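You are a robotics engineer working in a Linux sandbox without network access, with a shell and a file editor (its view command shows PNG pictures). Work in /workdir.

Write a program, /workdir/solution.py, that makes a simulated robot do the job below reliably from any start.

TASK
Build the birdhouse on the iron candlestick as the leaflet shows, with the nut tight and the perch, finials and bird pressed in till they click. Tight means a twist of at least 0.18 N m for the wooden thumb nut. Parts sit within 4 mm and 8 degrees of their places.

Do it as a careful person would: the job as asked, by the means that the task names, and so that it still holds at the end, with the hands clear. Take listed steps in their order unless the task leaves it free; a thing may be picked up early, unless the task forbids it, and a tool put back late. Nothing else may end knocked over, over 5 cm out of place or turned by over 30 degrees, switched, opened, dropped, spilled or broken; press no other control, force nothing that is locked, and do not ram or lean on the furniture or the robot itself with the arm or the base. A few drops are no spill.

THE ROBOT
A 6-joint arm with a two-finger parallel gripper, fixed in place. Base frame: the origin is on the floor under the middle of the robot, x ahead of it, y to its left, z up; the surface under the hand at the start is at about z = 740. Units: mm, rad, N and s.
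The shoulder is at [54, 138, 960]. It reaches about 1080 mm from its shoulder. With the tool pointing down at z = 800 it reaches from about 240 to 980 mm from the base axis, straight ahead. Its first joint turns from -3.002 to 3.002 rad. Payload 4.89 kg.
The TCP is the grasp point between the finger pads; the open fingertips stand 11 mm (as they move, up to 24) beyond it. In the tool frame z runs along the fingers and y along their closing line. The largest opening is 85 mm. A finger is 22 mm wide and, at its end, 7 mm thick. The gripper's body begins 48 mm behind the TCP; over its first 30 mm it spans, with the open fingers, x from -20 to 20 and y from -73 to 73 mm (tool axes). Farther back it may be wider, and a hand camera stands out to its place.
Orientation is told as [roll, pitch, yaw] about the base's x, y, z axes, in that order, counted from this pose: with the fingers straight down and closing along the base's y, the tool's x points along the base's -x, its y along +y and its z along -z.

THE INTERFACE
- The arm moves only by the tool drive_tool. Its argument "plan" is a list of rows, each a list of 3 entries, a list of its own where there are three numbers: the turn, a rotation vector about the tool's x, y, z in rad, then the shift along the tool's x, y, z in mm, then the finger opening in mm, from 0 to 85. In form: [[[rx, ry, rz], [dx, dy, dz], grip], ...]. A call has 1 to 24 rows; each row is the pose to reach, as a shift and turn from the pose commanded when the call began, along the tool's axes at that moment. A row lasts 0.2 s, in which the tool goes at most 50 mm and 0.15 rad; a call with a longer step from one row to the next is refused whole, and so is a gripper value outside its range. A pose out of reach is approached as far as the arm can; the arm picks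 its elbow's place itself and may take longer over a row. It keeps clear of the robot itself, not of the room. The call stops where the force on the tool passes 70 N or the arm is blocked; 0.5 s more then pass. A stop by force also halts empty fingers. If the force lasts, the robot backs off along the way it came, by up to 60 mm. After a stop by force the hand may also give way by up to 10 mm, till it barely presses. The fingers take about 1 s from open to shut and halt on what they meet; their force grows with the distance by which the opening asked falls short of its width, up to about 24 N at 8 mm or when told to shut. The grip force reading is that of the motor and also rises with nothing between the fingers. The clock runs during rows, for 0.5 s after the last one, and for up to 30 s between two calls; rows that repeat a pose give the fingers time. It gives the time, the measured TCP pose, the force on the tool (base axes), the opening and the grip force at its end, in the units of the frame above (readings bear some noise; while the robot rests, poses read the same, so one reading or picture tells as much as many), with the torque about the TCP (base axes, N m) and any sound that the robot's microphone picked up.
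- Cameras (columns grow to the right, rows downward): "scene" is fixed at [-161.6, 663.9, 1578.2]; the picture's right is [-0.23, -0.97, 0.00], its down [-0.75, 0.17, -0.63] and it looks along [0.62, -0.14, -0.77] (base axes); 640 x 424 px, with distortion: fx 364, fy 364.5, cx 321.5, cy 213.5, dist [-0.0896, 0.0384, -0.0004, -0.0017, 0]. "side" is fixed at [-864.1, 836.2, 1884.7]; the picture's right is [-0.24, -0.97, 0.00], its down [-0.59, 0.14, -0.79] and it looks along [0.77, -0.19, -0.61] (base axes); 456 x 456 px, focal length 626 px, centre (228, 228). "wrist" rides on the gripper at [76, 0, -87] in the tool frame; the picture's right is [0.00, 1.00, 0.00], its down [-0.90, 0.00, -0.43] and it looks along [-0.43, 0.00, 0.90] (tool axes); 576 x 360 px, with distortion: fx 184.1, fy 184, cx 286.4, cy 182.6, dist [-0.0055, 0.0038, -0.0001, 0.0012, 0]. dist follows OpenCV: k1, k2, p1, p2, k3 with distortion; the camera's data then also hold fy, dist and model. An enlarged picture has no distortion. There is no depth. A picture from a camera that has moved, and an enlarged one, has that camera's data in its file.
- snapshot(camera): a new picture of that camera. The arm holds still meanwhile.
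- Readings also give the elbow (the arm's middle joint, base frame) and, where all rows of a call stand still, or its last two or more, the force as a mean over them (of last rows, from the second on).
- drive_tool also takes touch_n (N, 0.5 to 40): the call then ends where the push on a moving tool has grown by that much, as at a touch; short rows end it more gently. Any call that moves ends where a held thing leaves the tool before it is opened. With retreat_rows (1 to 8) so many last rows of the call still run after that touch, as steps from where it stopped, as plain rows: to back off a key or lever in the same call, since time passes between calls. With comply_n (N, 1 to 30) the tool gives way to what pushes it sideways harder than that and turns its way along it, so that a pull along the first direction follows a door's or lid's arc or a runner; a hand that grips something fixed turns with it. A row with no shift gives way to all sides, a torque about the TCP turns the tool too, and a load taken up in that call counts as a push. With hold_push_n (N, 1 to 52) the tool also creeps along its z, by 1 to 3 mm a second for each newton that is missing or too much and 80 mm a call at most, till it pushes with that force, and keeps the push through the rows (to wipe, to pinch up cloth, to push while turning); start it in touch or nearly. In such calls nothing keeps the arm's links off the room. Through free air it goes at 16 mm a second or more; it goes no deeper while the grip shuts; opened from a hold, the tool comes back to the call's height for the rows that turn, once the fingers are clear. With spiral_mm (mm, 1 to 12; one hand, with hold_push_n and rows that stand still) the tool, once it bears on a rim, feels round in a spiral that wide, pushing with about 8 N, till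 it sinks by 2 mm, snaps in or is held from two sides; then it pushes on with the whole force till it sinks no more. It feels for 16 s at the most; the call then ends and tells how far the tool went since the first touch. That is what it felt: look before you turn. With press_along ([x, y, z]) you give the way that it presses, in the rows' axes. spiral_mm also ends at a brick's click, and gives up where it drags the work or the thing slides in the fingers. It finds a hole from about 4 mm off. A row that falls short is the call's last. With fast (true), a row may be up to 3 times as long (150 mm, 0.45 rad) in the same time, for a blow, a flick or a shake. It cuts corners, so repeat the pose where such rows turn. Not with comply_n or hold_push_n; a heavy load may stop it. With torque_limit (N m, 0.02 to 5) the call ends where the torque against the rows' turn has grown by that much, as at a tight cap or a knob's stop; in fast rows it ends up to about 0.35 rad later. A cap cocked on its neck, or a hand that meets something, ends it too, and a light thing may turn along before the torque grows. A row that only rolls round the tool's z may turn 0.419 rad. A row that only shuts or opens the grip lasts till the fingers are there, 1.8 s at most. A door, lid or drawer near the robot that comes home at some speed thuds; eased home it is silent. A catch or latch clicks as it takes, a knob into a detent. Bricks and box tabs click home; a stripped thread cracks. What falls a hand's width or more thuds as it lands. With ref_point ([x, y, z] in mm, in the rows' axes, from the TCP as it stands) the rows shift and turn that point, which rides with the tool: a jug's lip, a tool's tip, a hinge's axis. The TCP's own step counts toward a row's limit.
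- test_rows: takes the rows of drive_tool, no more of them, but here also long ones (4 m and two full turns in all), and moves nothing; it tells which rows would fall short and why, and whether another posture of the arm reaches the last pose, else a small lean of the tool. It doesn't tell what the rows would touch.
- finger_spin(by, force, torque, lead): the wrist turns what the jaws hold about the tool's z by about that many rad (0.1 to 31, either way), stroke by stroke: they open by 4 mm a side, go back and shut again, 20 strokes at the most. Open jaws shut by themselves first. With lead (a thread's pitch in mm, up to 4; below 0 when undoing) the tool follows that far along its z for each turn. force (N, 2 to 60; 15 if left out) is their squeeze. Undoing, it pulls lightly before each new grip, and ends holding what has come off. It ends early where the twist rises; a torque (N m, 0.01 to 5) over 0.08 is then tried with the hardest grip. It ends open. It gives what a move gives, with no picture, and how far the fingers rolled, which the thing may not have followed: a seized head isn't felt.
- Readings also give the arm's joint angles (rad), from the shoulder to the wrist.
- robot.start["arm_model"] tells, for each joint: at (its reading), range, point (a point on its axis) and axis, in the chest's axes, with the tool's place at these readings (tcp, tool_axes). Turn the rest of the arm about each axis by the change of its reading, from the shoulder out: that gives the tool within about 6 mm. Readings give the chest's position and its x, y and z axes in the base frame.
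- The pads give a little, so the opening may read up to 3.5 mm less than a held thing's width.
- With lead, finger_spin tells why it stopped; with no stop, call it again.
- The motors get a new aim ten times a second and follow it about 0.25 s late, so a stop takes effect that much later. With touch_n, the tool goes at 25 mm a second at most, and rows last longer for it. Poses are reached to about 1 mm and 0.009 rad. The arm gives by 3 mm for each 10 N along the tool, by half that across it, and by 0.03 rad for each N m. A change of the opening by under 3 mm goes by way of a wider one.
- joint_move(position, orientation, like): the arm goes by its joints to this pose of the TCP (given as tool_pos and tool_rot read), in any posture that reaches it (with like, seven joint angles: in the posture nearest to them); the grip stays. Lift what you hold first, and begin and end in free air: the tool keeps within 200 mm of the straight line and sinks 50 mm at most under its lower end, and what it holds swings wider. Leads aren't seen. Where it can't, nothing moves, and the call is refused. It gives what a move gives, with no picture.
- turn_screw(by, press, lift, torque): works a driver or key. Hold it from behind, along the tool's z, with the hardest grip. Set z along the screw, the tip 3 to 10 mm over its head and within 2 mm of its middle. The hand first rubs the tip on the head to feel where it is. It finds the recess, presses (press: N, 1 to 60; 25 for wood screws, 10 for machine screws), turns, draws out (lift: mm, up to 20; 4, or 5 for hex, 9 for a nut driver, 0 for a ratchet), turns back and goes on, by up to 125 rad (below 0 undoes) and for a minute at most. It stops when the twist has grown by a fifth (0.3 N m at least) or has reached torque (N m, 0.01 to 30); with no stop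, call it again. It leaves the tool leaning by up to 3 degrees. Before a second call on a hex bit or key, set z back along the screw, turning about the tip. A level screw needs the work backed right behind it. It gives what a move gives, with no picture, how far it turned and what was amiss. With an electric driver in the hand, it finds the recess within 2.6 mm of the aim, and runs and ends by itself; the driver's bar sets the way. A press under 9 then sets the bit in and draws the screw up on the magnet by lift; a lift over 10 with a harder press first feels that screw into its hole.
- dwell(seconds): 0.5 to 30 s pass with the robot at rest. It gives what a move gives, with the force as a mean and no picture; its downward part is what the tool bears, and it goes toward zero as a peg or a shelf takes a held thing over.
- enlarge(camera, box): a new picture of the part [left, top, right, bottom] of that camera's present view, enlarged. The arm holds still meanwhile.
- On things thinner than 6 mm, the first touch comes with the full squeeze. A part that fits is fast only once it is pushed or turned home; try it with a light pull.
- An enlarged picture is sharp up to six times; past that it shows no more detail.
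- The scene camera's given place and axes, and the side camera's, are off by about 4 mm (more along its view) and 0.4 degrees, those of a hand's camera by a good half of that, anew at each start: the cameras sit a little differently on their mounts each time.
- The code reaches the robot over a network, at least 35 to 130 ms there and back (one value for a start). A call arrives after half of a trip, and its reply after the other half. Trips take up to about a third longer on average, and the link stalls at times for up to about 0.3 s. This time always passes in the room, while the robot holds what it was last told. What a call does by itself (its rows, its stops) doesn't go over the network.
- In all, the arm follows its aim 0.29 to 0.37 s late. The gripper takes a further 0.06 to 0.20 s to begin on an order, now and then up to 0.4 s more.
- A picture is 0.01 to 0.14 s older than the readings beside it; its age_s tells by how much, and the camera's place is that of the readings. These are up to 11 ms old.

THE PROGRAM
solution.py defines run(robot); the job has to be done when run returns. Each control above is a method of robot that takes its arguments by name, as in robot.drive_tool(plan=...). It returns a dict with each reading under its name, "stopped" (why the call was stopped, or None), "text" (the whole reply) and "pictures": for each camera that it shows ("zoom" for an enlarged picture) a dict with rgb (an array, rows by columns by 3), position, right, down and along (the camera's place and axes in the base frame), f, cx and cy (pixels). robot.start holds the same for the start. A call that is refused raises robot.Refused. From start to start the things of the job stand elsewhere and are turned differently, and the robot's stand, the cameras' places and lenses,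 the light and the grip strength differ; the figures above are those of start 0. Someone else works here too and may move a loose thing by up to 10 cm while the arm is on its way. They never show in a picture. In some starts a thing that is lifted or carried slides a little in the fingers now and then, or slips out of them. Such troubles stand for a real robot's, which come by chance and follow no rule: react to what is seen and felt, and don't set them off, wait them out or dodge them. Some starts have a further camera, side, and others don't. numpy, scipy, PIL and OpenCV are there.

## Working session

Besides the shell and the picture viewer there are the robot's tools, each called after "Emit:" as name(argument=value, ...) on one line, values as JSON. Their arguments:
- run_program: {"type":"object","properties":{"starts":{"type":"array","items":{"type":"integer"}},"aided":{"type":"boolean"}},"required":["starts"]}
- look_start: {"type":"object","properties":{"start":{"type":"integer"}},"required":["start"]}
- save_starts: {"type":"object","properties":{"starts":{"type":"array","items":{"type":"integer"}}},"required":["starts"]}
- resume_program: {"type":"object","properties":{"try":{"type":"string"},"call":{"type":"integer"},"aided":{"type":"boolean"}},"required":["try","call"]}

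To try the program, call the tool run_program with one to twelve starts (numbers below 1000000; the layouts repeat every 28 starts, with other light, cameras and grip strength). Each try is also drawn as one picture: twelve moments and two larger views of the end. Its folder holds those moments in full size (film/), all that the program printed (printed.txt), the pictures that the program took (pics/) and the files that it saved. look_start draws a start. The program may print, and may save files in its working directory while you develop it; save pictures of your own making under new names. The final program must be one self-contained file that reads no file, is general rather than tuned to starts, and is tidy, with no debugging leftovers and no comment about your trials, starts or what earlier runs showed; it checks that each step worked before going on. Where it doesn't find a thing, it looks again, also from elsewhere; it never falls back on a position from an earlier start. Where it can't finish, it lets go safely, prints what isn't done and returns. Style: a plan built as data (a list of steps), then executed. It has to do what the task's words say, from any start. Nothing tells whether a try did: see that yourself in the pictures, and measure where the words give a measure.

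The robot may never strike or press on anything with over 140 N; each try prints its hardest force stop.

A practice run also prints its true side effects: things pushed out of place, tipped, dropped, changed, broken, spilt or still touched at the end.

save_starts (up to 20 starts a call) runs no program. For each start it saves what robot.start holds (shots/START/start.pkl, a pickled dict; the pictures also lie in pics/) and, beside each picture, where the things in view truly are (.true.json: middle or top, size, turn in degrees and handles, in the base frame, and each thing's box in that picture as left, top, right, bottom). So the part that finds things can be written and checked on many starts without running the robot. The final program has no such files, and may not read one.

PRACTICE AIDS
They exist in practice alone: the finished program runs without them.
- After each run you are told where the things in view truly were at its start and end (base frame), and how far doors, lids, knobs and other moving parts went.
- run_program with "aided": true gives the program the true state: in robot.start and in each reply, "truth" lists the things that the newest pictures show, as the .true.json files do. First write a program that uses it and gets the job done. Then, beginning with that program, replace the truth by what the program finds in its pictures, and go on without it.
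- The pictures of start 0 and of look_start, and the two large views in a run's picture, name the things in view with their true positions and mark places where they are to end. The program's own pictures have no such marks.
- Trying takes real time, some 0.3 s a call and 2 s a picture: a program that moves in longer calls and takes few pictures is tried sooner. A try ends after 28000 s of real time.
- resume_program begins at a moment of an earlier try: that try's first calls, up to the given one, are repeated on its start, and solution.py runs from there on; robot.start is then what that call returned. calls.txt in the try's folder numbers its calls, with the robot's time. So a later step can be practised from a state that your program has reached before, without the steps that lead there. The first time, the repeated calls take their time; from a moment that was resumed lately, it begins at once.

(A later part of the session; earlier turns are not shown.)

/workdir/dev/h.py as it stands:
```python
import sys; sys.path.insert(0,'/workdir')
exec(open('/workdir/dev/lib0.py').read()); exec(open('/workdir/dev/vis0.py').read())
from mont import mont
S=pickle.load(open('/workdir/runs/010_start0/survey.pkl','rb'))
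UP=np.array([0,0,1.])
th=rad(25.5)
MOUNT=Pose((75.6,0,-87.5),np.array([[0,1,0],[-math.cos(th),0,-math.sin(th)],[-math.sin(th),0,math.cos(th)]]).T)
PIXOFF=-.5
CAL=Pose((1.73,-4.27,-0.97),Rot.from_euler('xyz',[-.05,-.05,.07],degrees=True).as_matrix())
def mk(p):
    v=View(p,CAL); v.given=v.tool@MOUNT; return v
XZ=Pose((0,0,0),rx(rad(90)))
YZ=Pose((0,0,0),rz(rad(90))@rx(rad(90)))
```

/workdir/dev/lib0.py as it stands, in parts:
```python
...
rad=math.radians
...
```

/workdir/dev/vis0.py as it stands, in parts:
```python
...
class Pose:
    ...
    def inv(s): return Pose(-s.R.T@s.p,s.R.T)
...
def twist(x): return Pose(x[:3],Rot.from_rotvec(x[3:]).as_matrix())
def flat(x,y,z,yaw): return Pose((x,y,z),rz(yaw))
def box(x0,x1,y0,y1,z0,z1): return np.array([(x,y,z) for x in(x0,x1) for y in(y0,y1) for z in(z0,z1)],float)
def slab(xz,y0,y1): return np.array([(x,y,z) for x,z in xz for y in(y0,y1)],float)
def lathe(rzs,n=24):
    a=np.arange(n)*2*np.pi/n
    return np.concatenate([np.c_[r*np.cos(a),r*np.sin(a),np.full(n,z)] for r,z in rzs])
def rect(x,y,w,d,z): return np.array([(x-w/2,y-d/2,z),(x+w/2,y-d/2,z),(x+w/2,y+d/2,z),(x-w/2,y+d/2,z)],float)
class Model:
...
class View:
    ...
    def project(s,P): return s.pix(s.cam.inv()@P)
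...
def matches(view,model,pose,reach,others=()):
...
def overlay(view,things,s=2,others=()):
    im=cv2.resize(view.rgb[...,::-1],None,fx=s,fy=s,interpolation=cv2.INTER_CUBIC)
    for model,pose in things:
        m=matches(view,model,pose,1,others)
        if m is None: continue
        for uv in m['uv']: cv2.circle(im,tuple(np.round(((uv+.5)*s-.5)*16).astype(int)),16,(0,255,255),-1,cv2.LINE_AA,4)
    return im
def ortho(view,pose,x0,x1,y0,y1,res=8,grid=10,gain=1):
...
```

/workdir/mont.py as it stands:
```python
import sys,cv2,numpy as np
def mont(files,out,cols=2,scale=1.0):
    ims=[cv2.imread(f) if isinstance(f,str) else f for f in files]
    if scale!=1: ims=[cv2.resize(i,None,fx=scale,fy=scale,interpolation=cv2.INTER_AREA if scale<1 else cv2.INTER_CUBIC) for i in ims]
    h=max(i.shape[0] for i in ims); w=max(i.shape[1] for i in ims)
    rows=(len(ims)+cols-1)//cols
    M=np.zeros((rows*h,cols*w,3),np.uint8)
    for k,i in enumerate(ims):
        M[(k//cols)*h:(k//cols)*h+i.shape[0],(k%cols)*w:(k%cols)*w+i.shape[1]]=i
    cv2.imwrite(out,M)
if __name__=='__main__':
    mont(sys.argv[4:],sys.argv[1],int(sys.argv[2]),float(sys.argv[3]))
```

View /tmp/m.png

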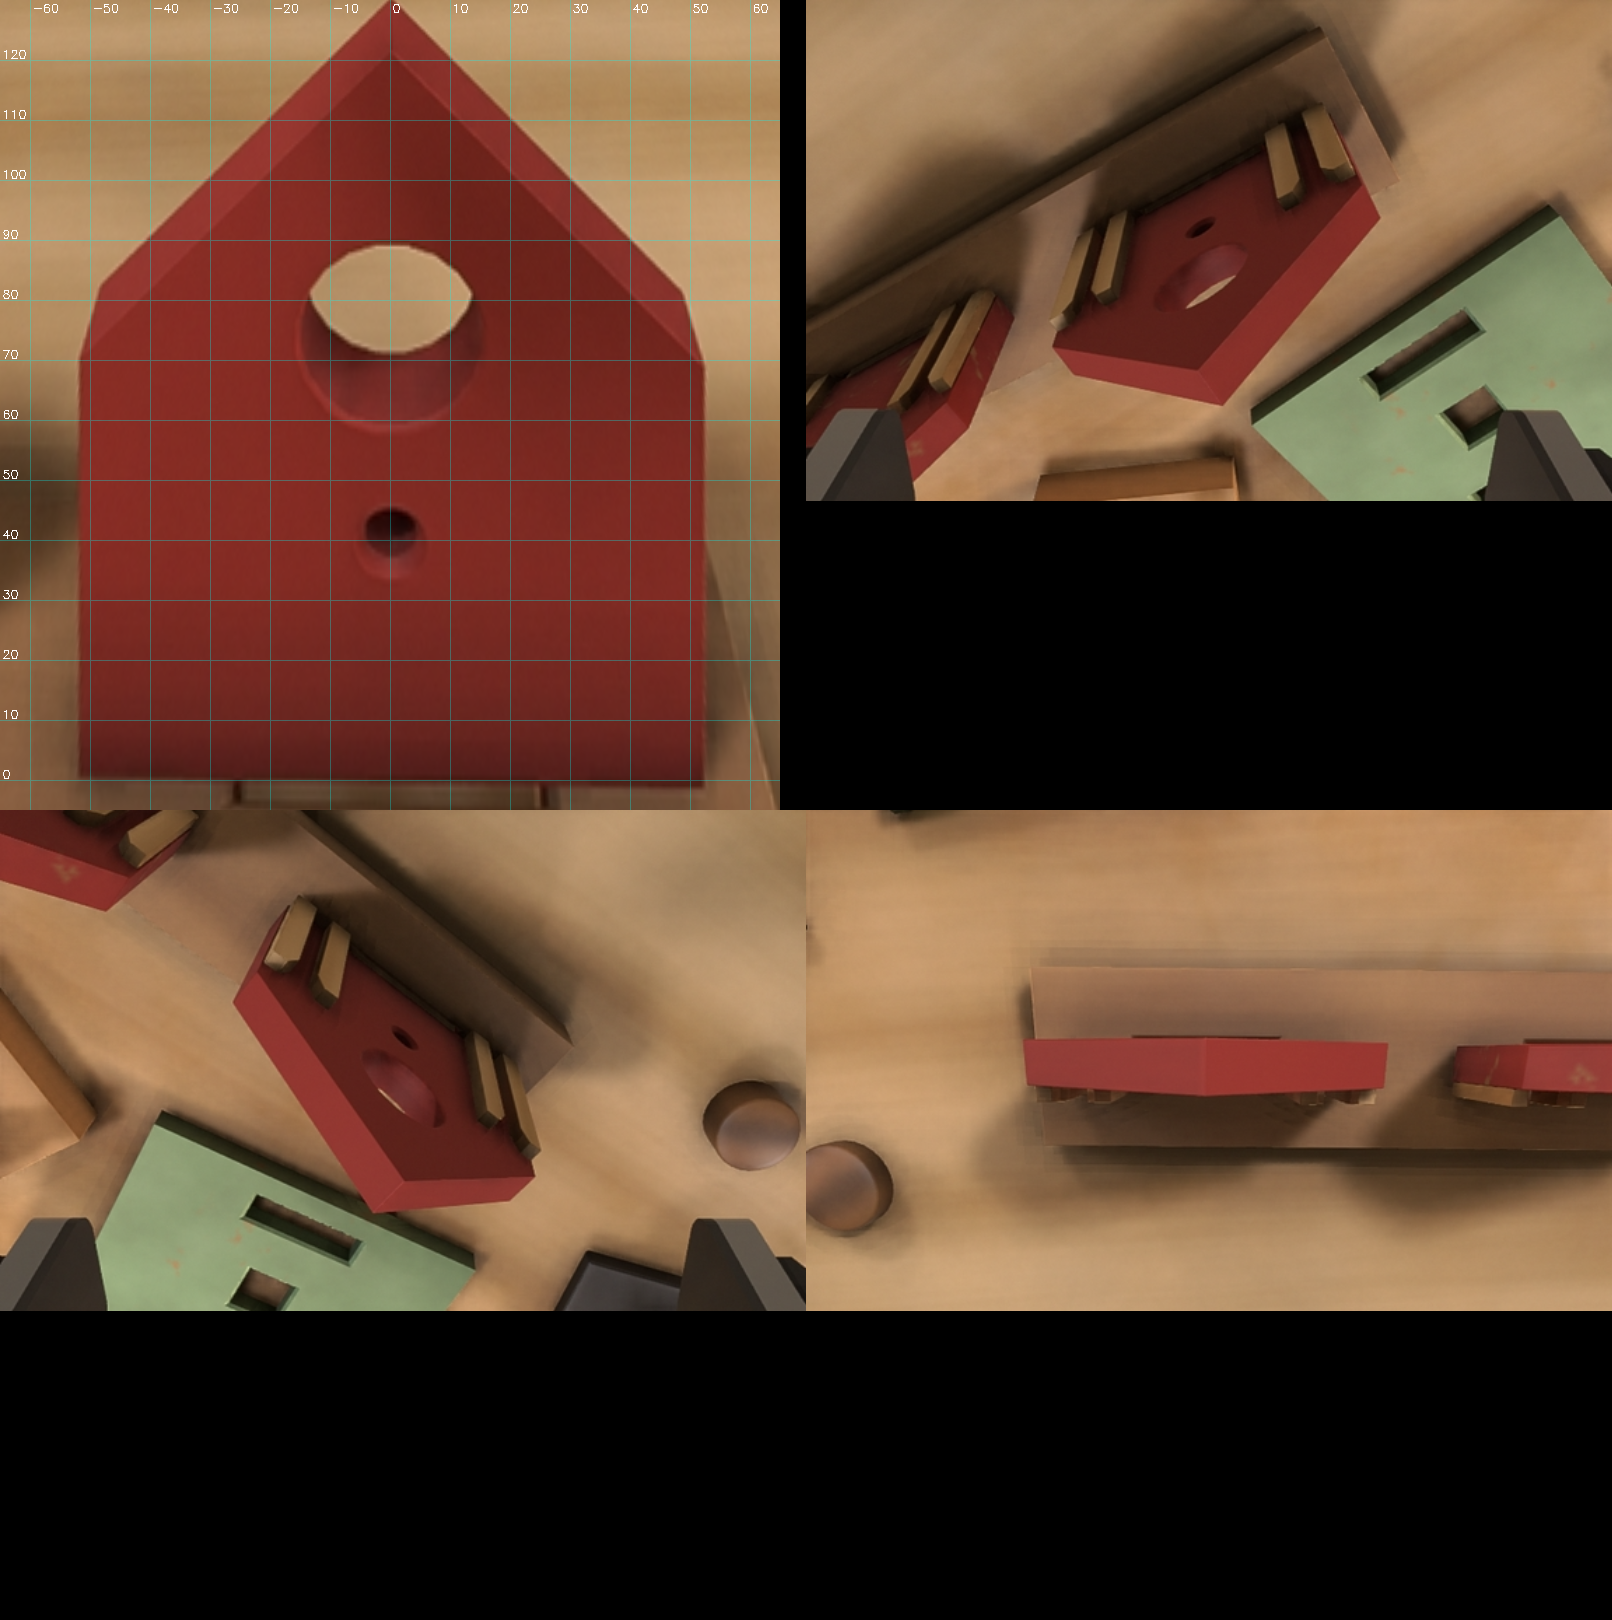

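```bash
cd /workdir; cat > dev/dims.py <<'E'
from scipy.optimize import least_squares
def fitdims(build,par,poses,views,free=None,sigma=(20,20,5,.05,.05,.2),reaches=(4,3,2,1.5,1,1,.8,.8),others=(),ps=2.):
    """build(par)->(solids,rims); poses: list of poses (same model)"""
    par=dict(par); keys=list(par) if free is None else free; p0=dict(par); poses=list(poses); pr=list(poses); X=np.zeros((len(poses),6))
    def verts(par):
        so,ri=build(par); return np.concatenate(list(so)+[r[0] for r in ri])
    for reach in reaches:
        so,ri=build(par); m=Model(so,ri,1.5); Vt=verts(par)
        jit={k:(verts({**par,k:par[k]+.01})-Vt)/.01 for k in keys}
        ia=np.linalg.norm(m.E[:,None,:3]-Vt,axis=2).argmin(1)[m.e]; ib=np.linalg.norm(m.E[:,None,3:6]-Vt,axis=2).argmin(1)[m.e]
        u=(np.linalg.norm(m.pts-Vt[ia],axis=1)/np.linalg.norm(Vt[ib]-Vt[ia],axis=1))[:,None]
        D=np.array([jit[k][ia]*(1-u)+jit[k][ib]*u for k in keys]).reshape(len(keys),-1,3)
        M=[(k,v,matches(v,m,P,reach,list(others)+[(m,Q) for j,Q in enumerate(poses) if j!=k])) for k,P in enumerate(poses) for v in views]; M=[x for x in M if x[2] is not None]
        nk=len(keys)
        def res(x):
            pts=m.pts+np.tensordot(x[:nk],D,1); o=[]
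            for k,v,t in M:
                r=((v.project((pr[k]@twist(x[nk+6*k:nk+6*k+6]))@pts[t['i']])-t['uv'])*t['n']).sum(1)-t['d']; t['r']=r
                s=np.maximum(.6,reach*t['scale']/4); o.append(np.sqrt(t['w'])*r/np.sqrt(s*s+r*r))
            return np.concatenate(o+[(x[:nk]+[par[k]-p0[k] for k in keys])/ps,x[nk:]/np.tile(sigma,len(poses))])
        sol=least_squares(res,np.r_[np.zeros(nk),X.ravel()],max_nfev=8,x_scale='jac')
        for k,d in zip(keys,sol.x): par[k]+=d
        X=sol.x[nk:].reshape(-1,6); poses=[P@twist(x) for P,x in zip(pr,X)]
    sd=np.sqrt(np.diag(np.linalg.inv(sol.jac.T@sol.jac)))
    print(' '.join(f'{k}={par[k]:.2f}({s:.2f})' for k,s in zip(keys,sd))); print(poses)
    print('q',[round((t['w']*(abs(t['r'])<1.2)).sum()/t['full'].sum(),2) for k,v,t in M])
    return par,poses,Model(*build(par))
def ring(x,y,z,r,n=20,axis='z'):
    a=np.arange(n)*2*np.pi/n
    return np.c_[x+r*np.cos(a),y+r*np.sin(a),np.full(n,z)] if axis=='z' else np.c_[x+r*np.cos(a),np.full(n,y),z+r*np.sin(a)]
class D_(dict):
    __getattr__=dict.__getitem__
E
cat > dev/t2.py <<'E'
exec(open('dev/h.py').read()); exec(open('dev/dims.py').read())
def floor(p):
    p=D_(p)
    return [box(-p.w,p.w,-p.f,p.b,-p.t,0),box(-p.sw,p.sw,-p.s1,-p.s0,0,p.sh)],[(rect(0,0,p.h,p.h,0),UP),(rect(0,p.gy,p.gw,p.gd,0),UP),(rect(0,-p.gy2,p.gw,p.gd,0),UP)]+[(rect(s*x,-p.py,p.pw,p.pd,0),UP) for x in(p.x1,p.x2,p.x3) for s in(-1,1)]
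fp,P,m=fitdims(floor,dict(w=76,f=105,b=60,t=12,sw=20,s1=71,s0=55,sh=15,h=25,gy=42,gy2=42,gw=53.6,gd=15.4,py=94,pw=17.6,pd=9.3,x1=19.5,x2=41.5,x3=63.5),[flat(267,565,752.4,rad(-39.3))@Pose((0,22,0))],[mk(p) for p in S['floor']],reaches=(1.5,1,1,.8))
def gable(p):
    p=D_(p); so=[slab([(-p.w,0),(p.w,0),(p.w,p.e),(0,p.k),(-p.w,p.e)],-p.t,p.t)]
    for s in(-1,1):
        for o,cw in((-1,p.cw),(1,p.cw2)):
            so.append(slab([(s*(p.gx+o*p.g),p.z0),(s*(p.gx+o*(p.g+cw)),p.z0),(s*(p.gx+o*(p.g+cw)),p.z2),(s*(p.gx+o*(p.g+p.ch)),p.z2),(s*(p.gx+o*p.g),p.z1)],p.t+.01,p.t+p.cd))
    return so,[(ring(0,s*p.t,p.hz,p.hr,axis='y'),np.array([0,s,0.])) for s in(-1,1)]+[(ring(0,-p.t,p.pz,p.pr,axis='y'),np.array([0,-1,0.]))]
V=[mk(p) for p in S['gable']]
gp,P,m=fitdims(gable,dict(w=52,e=70,k=122,t=6,gx=41,g=3.5,cw=6,cw2=6,z0=1,z1=52,z2=58,ch=3,cd=5,hz=74,hr=15.5,pz=40,pr=6),[flat(367,716,760,rad(-49))@Pose((0,-2.5,0))],V)
mont([overlay(v,[(m,P[0])],1.5) for v in [V[1],V[2],V[4],V[5]]],'/tmp/m.png',2)
E
python3 dev/t2.py
```

```text
w=76.03(0.01) f=104.53(0.04) b=60.45(0.04) t=11.83(0.05) sw=19.70(0.03) s1=71.48(0.04) s0=55.02(0.04) sh=14.62(0.04) h=24.35(0.06) gy=41.82(0.04) gy2=42.15(0.04) gw=53.38(0.07) gd=14.02(0.03) py=93.87(0.04) pw=17.39(0.05) pd=8.81(0.03) x1=19.09(0.04) x2=41.12(0.04) x3=63.21(0.04)
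[<[280.62 581.66 752.34] [  0.01   0.01 -39.37]>]
q [np.float64(0.86), np.float64(0.82), np.float64(0.89), np.float64(0.87), np.float64(0.83), np.float64(0.8), np.float64(0.73), np.float64(0.71), np.float64(0.91)]
w=51.95(0.03) e=69.69(0.10) k=121.61(0.09) t=5.89(0.01) gx=40.05(0.03) g=3.43(0.03) cw=7.92(0.06) cw2=7.93(0.06) z0=0.27(0.22) z1=55.77(0.21) z2=61.58(0.11) ch=2.99(0.08) cd=4.92(0.03) hz=74.75(0.10) hr=15.06(0.04) pz=41.66(0.16) pr=4.01(0.10)
[<[364.65 714.19 760.33] [  0.04   0.16 -49.57]>]
q [np.float64(0.94), np.float64(0.93), np.float64(0.79), np.float64(0.85), np.float64(0.76), np.float64(0.8), np.float64(0.84)]
```

View /tmp/m.png

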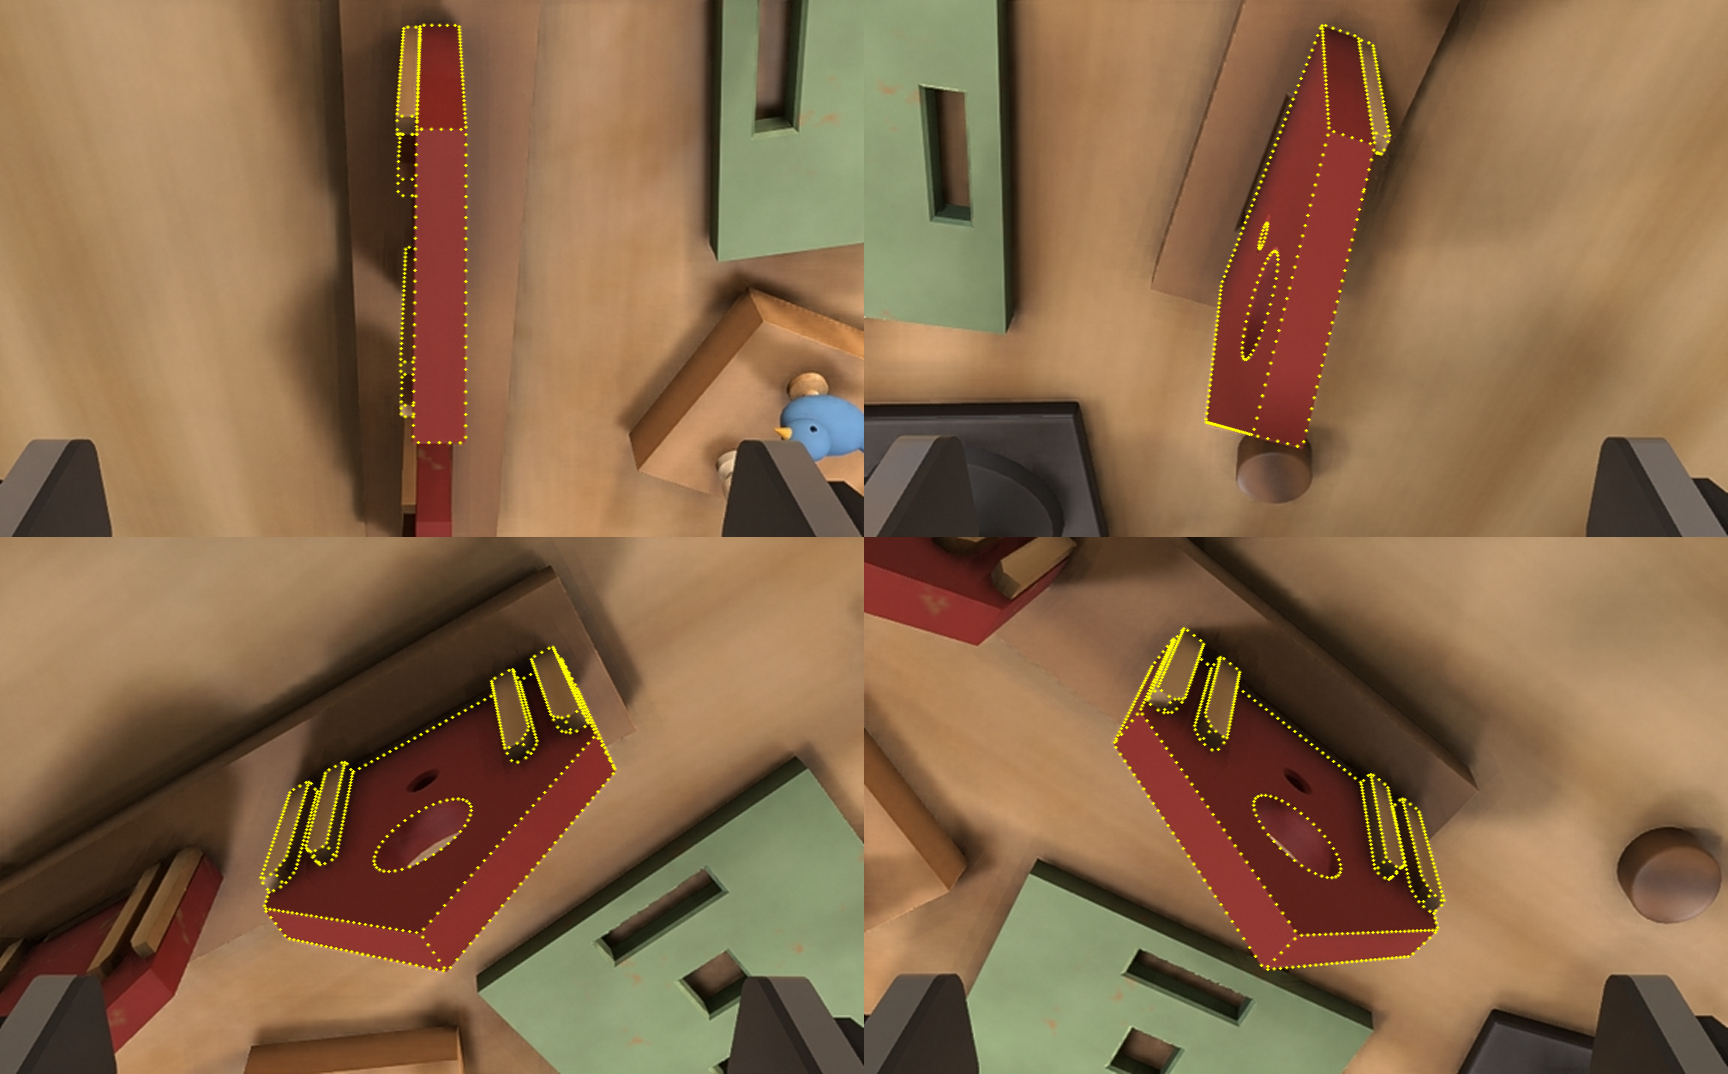

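```bash
cd /workdir; python3 - <<'E'
exec(open('dev/h.py').read())
R=flat(501,308,740,rad(-132)); C=flat(453,491,740,rad(-29))
a=ortho(mk(S['roof'][1]),R@Pose((0,-64,0))@XZ,-75,75,-5,100,5,gain=1.4)
b=ortho(mk(S['cand'][1]),C@XZ,-75,75,-5,100,5,gain=1.8)
c=ortho(mk(S['roof'][0]),R@Pose((0,0,92))@flat(0,0,0,rad(90)),-75,75,-52,52,5)
d=ortho(mk(S['pick'][4]),flat(688,313,740,rad(-42))@Pose((0,-3,0))@XZ,-25,25,10,70,8.7)
T=flat(103,710,740,rad(-72))
mont([a,b,c,d],'/tmp/m.png',2)
mont([p['rgb'][...,::-1] for p in S['tray']]+[S['roof'][2]['rgb'][...,::-1],S['wall'][1]['rgb'][...,::-1]]+[S['hand'][i]['rgb'][...,::-1] for i in(0,3,6)],'/tmp/m2.png',3)
E
```

```text
(no output)
```

View /tmp/m.png

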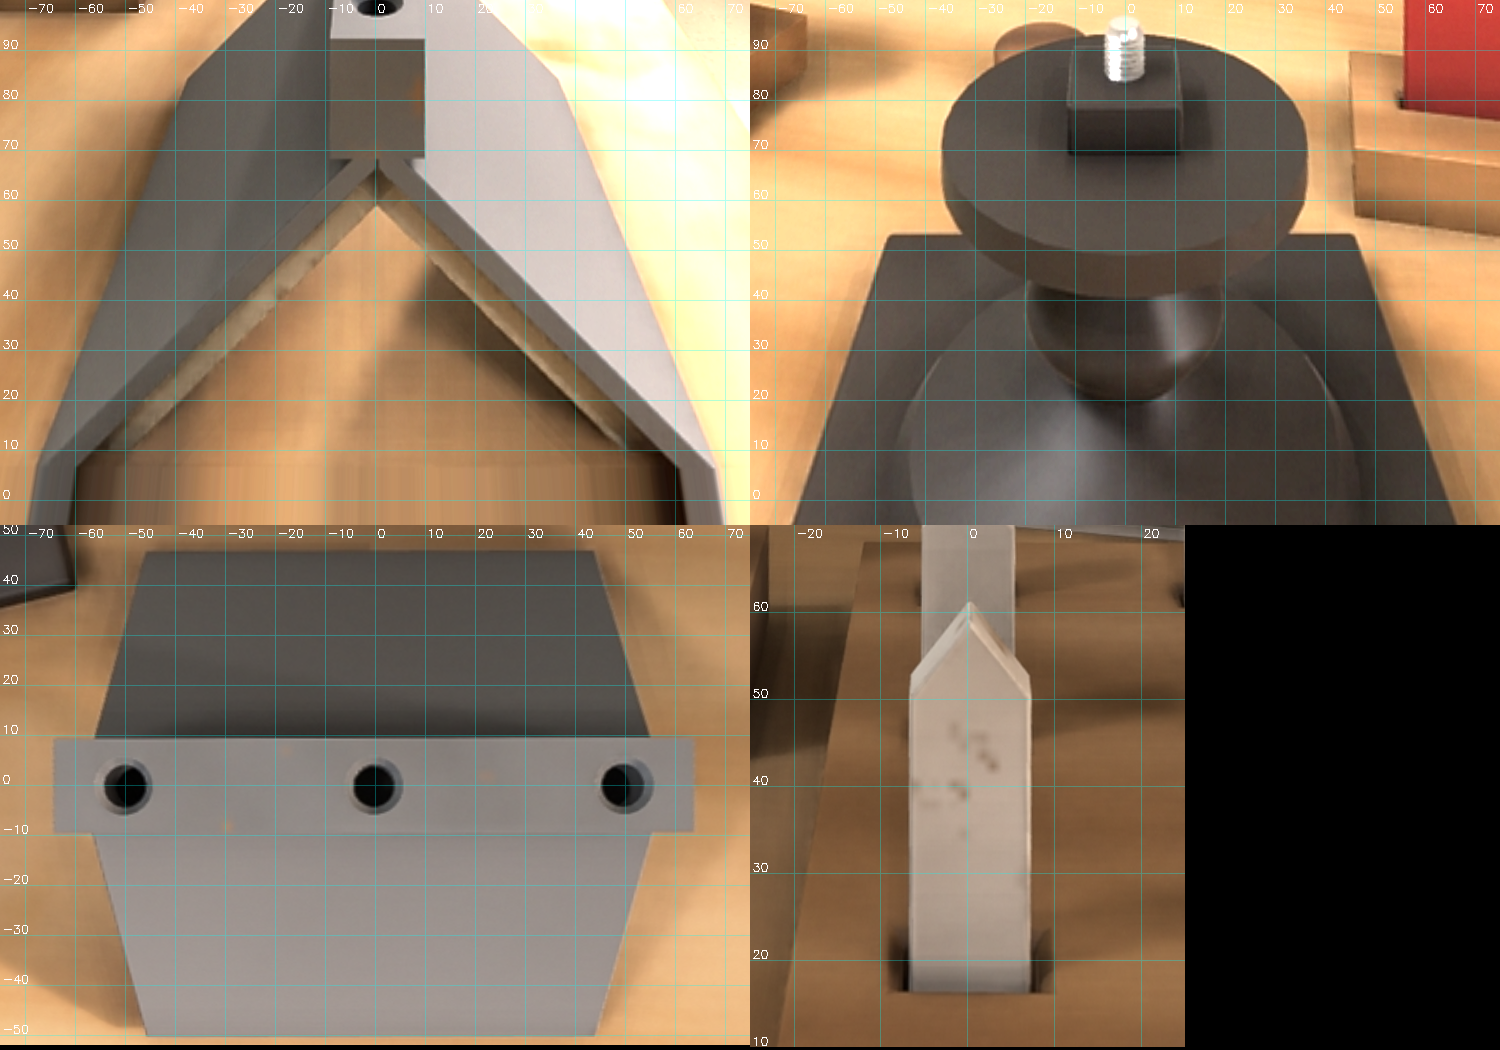

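View /tmp/m2.png

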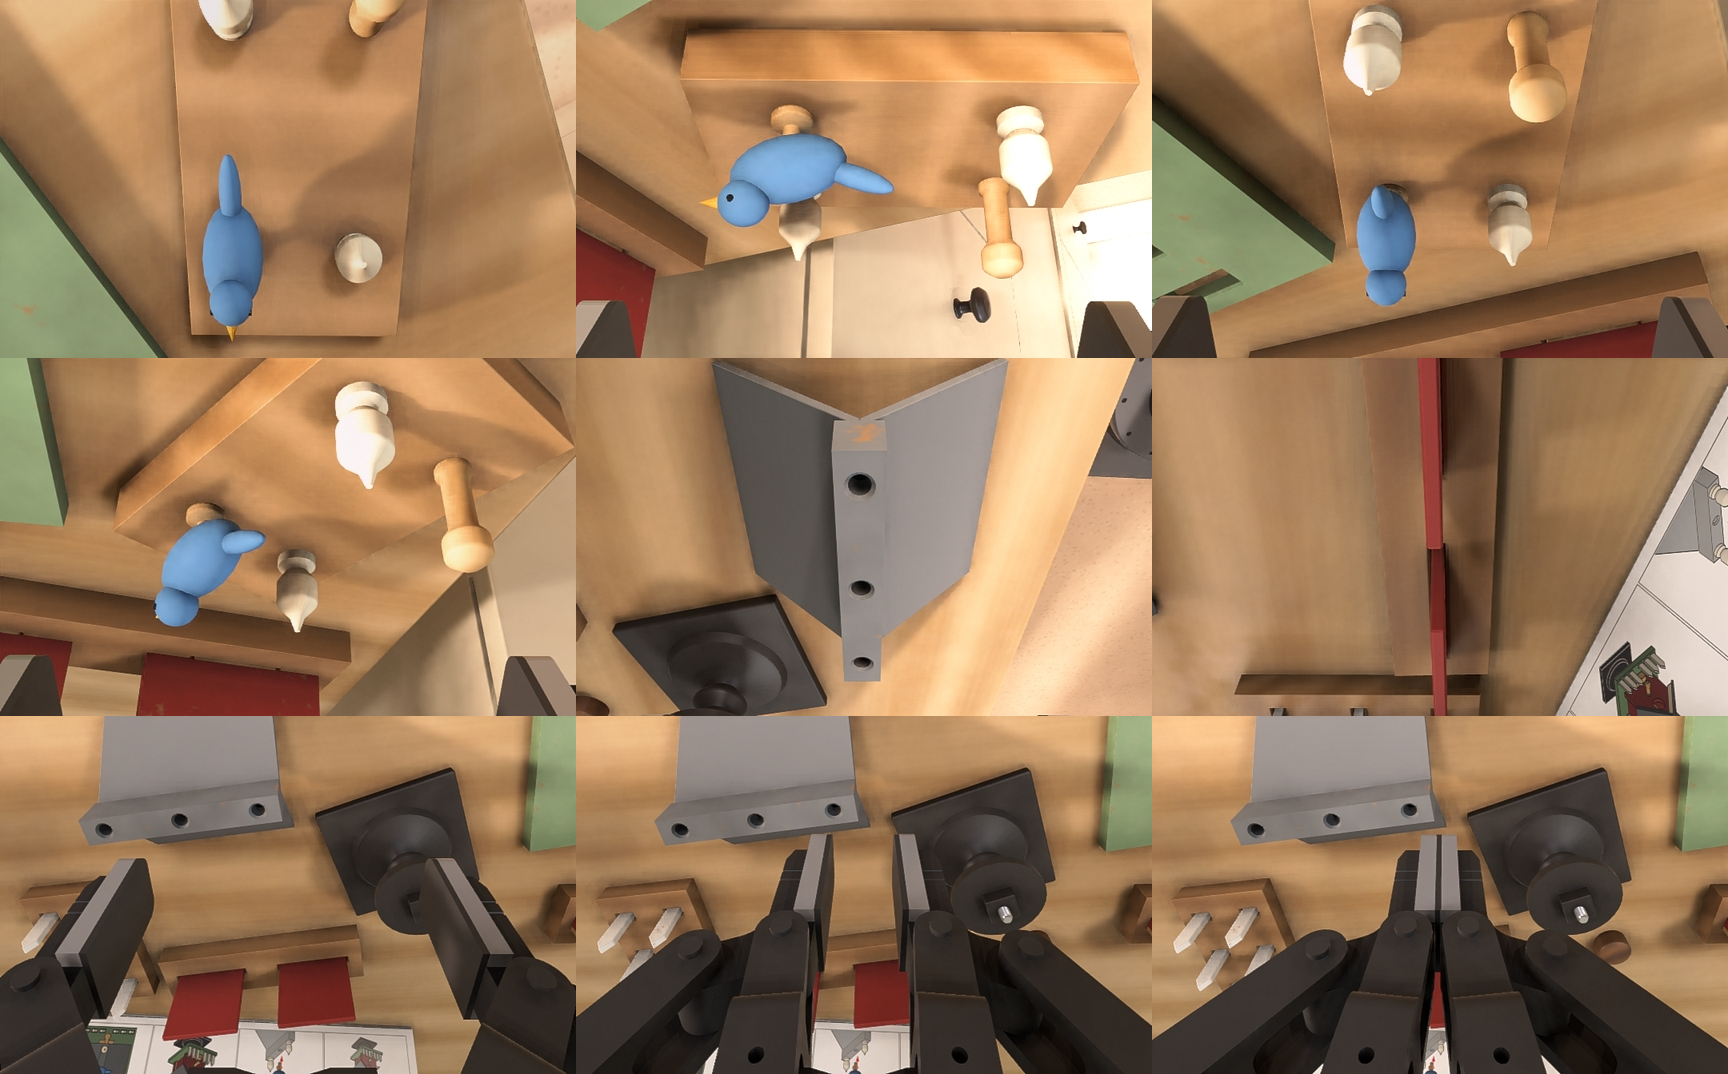

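```bash
cd /workdir; cat > dev/t3.py <<'E'
exec(open('dev/h.py').read()); exec(open('dev/dims.py').read())
ims=[]
def roof(p):
    p=D_(p); so=[box(-p.rw,p.rw,-p.L,p.L,p.z0,p.z1)]
    for s in(-1,1): so.append(slab([(s*.01,p.k),(s*p.k,0),(s*(p.k+p.t),p.t),(s*p.t,p.k+p.t)],-p.L2,p.L2))
    return so,[(ring(0,y,p.z1,p.hr),UP) for y in(-p.hy,0,p.hy)]
V=[mk(p) for p in S['roof']]
_,P,m=fitdims(roof,dict(rw=9.5,L=64,L2=64,z0=68,z1=92,k=66,t=3.6,hy=50,hr=5.5),[flat(501,308,740.4,rad(-132))],V,sigma=(5,5,.01,.01,.01,.1)); ims.append(overlay(V[1],[(m,P[0])],1))
def cand(p):
    p=D_(p); return [box(-p.w,p.w,-p.w,p.w,0,p.h),lathe([(p.r,p.d0),(p.r,p.d1)],32),box(-p.b,p.b,-p.b,p.b,p.d1+.01,p.b1),lathe([(p.sr,p.b1+.01),(p.sr,p.s1)],12),lathe([(p.cr,p.h+.01),(p.cr,p.c0),(12,p.c1)],32)],[]
V=[mk(p) for p in S['cand']+S['candtop']]
_,P,m=fitdims(cand,dict(w=62,h=8,r=36,d0=66,d1=74,b=11,b1=84,sr=4,s1=95,cr=45,c0=14,c1=30),[flat(453,491,740.4,rad(-29))],V,sigma=(5,5,.01,.01,.01,.1)); ims.append(overlay(V[1],[(m,P[0])],1)); ims.append(overlay(V[5],[(m,P[0])],1))
def nut(p):
    p=D_(p); return [lathe([(p.r,0),(p.r,p.h)],32)],[]
V=[mk(p) for p in S['nut']]
_,P,m=fitdims(nut,dict(r=17,h=18),[flat(498,632,740.4,0)],V,sigma=(5,5,.01,.001,.001,.001)); ims.append(overlay(V[1],[(m,P[0])],1))
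def wall(p):
    p=D_(p); return [box(-p.w,p.w,-p.t,p.t,14,p.h)],[]
V=[mk(p) for p in S['wall']]
_,P,m=fitdims(wall,dict(w=35.5,t=3,h=77),[flat(606,518,746.4,rad(-41)),flat(688,448,746.4,rad(-41))],V,sigma=(5,5,.01,.05,.05,.1)); ims.append(overlay(V[0],[(m,q) for q in P],1))
def blk(p):
    p=D_(p); return [box(-p.w,p.w,-p.d,p.d,0,p.h)],[]
_,P2,m=fitdims(blk,dict(w=106,d=22,h=20),[flat(647,483,740.4,rad(-41))],V,sigma=(5,5,.01,.001,.001,.1),others=[(m,q) for q in P],reaches=(8,6,4,3,2,1,1),ps=10); ims[-1]=overlay(V[0],[(m,q) for q in P2],1)
V=[mk(p) for p in S['gable']]
_,P2,m=fitdims(blk,dict(w=128,d=28,h=20),[flat(318,769,740.4,rad(-49.5))],V,sigma=(5,5,.01,.001,.001,.1),reaches=(8,6,4,3,2,1,1),ps=10); ims.append(overlay(V[6],[(m,q) for q in P2],1))
def picket(p):
    p=D_(p); return [slab([(-p.w,11),(p.w,11),(p.w,p.e),(0,p.h),(-p.w,p.e)],-p.t,p.t)],[]
V=[mk(p) for p in S['pick']]
_,P,m=fitdims(picket,dict(w=7,t=3,h=52,e=43),[flat(x,y,747.4,rad(-42)) for x,y in((688,313),(722,350),(756,387),(724,281),(757,317),(791,354))],V,sigma=(5,5,.01,.05,.05,.1),reaches=(2,1.5,1,1))
_,P2,m=fitdims(blk,dict(w=42,d=68,h=18),[flat(739.5,333.5,740.4,rad(-42))],V,sigma=(5,5,.01,.001,.001,.1),reaches=(8,6,4,3,2,1,1),ps=10); ims.append(overlay(V[2],[(m,q) for q in P2],1))
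V=[mk(p) for p in S['tray']]
T=flat(103,710,740.4,rad(-72))
_,P2,m=fitdims(blk,dict(w=42,d=65,h=20),[T@Pose((24,40,0))],V,sigma=(5,5,.01,.001,.001,.1),reaches=(8,6,4,3,2,1,1),ps=10); ims.append(overlay(V[3],[(m,q) for q in P2],1)); print(P2[0].inv()@T)
mont(ims,'/tmp/m.png',3)
mont([ortho(V[1],T@Pose((48,0,0))@YZ,-20,125,15,75,10),ortho(V[1],T@YZ,-20,125,15,75,10)],'/tmp/m2.png',1)
E
python3 dev/t3.py | sed 's/np.float64//g'
```

```text
rw=9.55(0.02) L=63.89(0.04) L2=63.57(0.02) z0=67.93(0.04) z1=91.75(0.03) k=65.56(0.06) t=3.76(0.04) hy=50.13(0.06) hr=5.79(0.03)
[<[500.74 308.16 740.4 ] [  -0.04   -0.01 -131.88]>]
q [(0.89), (0.81), (0.88), (0.85)]
w=61.81(0.02) h=8.66(0.06) r=36.05(0.01) d0=67.79(0.05) d1=74.69(0.02) b=10.87(0.02) b1=84.12(0.05) sr=3.93(0.03) s1=93.33(0.09) cr=46.05(0.02) c0=9.87(0.06) c1=30.00(2.00)
[<[452.63 491.46 740.4 ] [ -0.01   0.06 -28.78]>]
q [(0.86), (0.66), (0.82), (0.82), (0.61), (0.4), (0.79), (0.76)]
r=16.94(0.03) h=15.39(0.09)
[<[498.31 631.92 740.4 ] [-0.   -0.01  0.  ]>]
q [(0.67), (0.68)]
w=34.91(0.03) t=2.98(0.01) h=76.34(0.04)
[<[606.54 517.91 746.4 ] [  0.01  -0.06 -40.92]>, <[688.05 447.48 746.4 ] [  0.01  -0.06 -40.89]>]
q [(0.78), (0.96), (0.79), (0.71), (0.82), (0.79)]
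w=105.12(0.05) d=24.05(0.06) h=19.76(0.06)
[<[645.   480.11 740.4 ] [ -0.03   0.06 -40.77]>]
q [(0.87), (0.35), (0.83)]
w=127.99(0.16) d=29.99(0.01) h=19.29(0.05)
[<[318.21 768.79 740.4 ] [  0.01  -0.01 -49.64]>]
q [(0.61), (0.61), (0.63), (0.79), (0.37), (0.42), (0.6)]
w=6.97(0.01) t=2.87(0.01) h=51.41(0.06) e=42.39(0.05)
[<[687.93 312.73 747.4 ] [ -0.12  -0.29 -42.05]>, <[721.83 349.68 747.4 ] [  0.    -0.19 -42.59]>, <[755.76 386.64 747.4 ] [  0.07  -0.13 -43.2 ]>, <[723.14 280.3  747.4 ] [ -0.08   0.03 -42.19]>, <[757.23 317.17 747.4 ] [  0.07  -0.11 -41.76]>, <[791.08 354.39 747.4 ] [  0.28   0.26 -43.61]>]
q [(0.9), (0.64), (0.86), (0.91), (0.46), (0.91), (0.8), (0.91), (0.97), (0.36), (0.85), (0.83), (0.73), (0.85), (0.87), (0.77), (0.9), (0.85), (0.32), (0.99), (0.75), (0.95), (0.92), (0.55), (0.8), (0.88), (0.86), (0.74), (0.47)]
w=45.02(0.01) d=64.32(0.07) h=17.36(0.03)
[<[739.45 333.6  740.4 ] [  0.07  -0.   -42.59]>]
q [(0.74), (0.66), (0.64), (0.56), (0.18)]
w=44.80(0.02) d=61.45(0.07) h=22.12(0.03)
[<[147.15 699.26 740.41] [ -0.03  -0.1  -72.68]>]
q [(0.7), (0.64), (0.65), (0.54)]
<[-23.39 -38.95   0.01] [0.03 0.1  0.68]>
```

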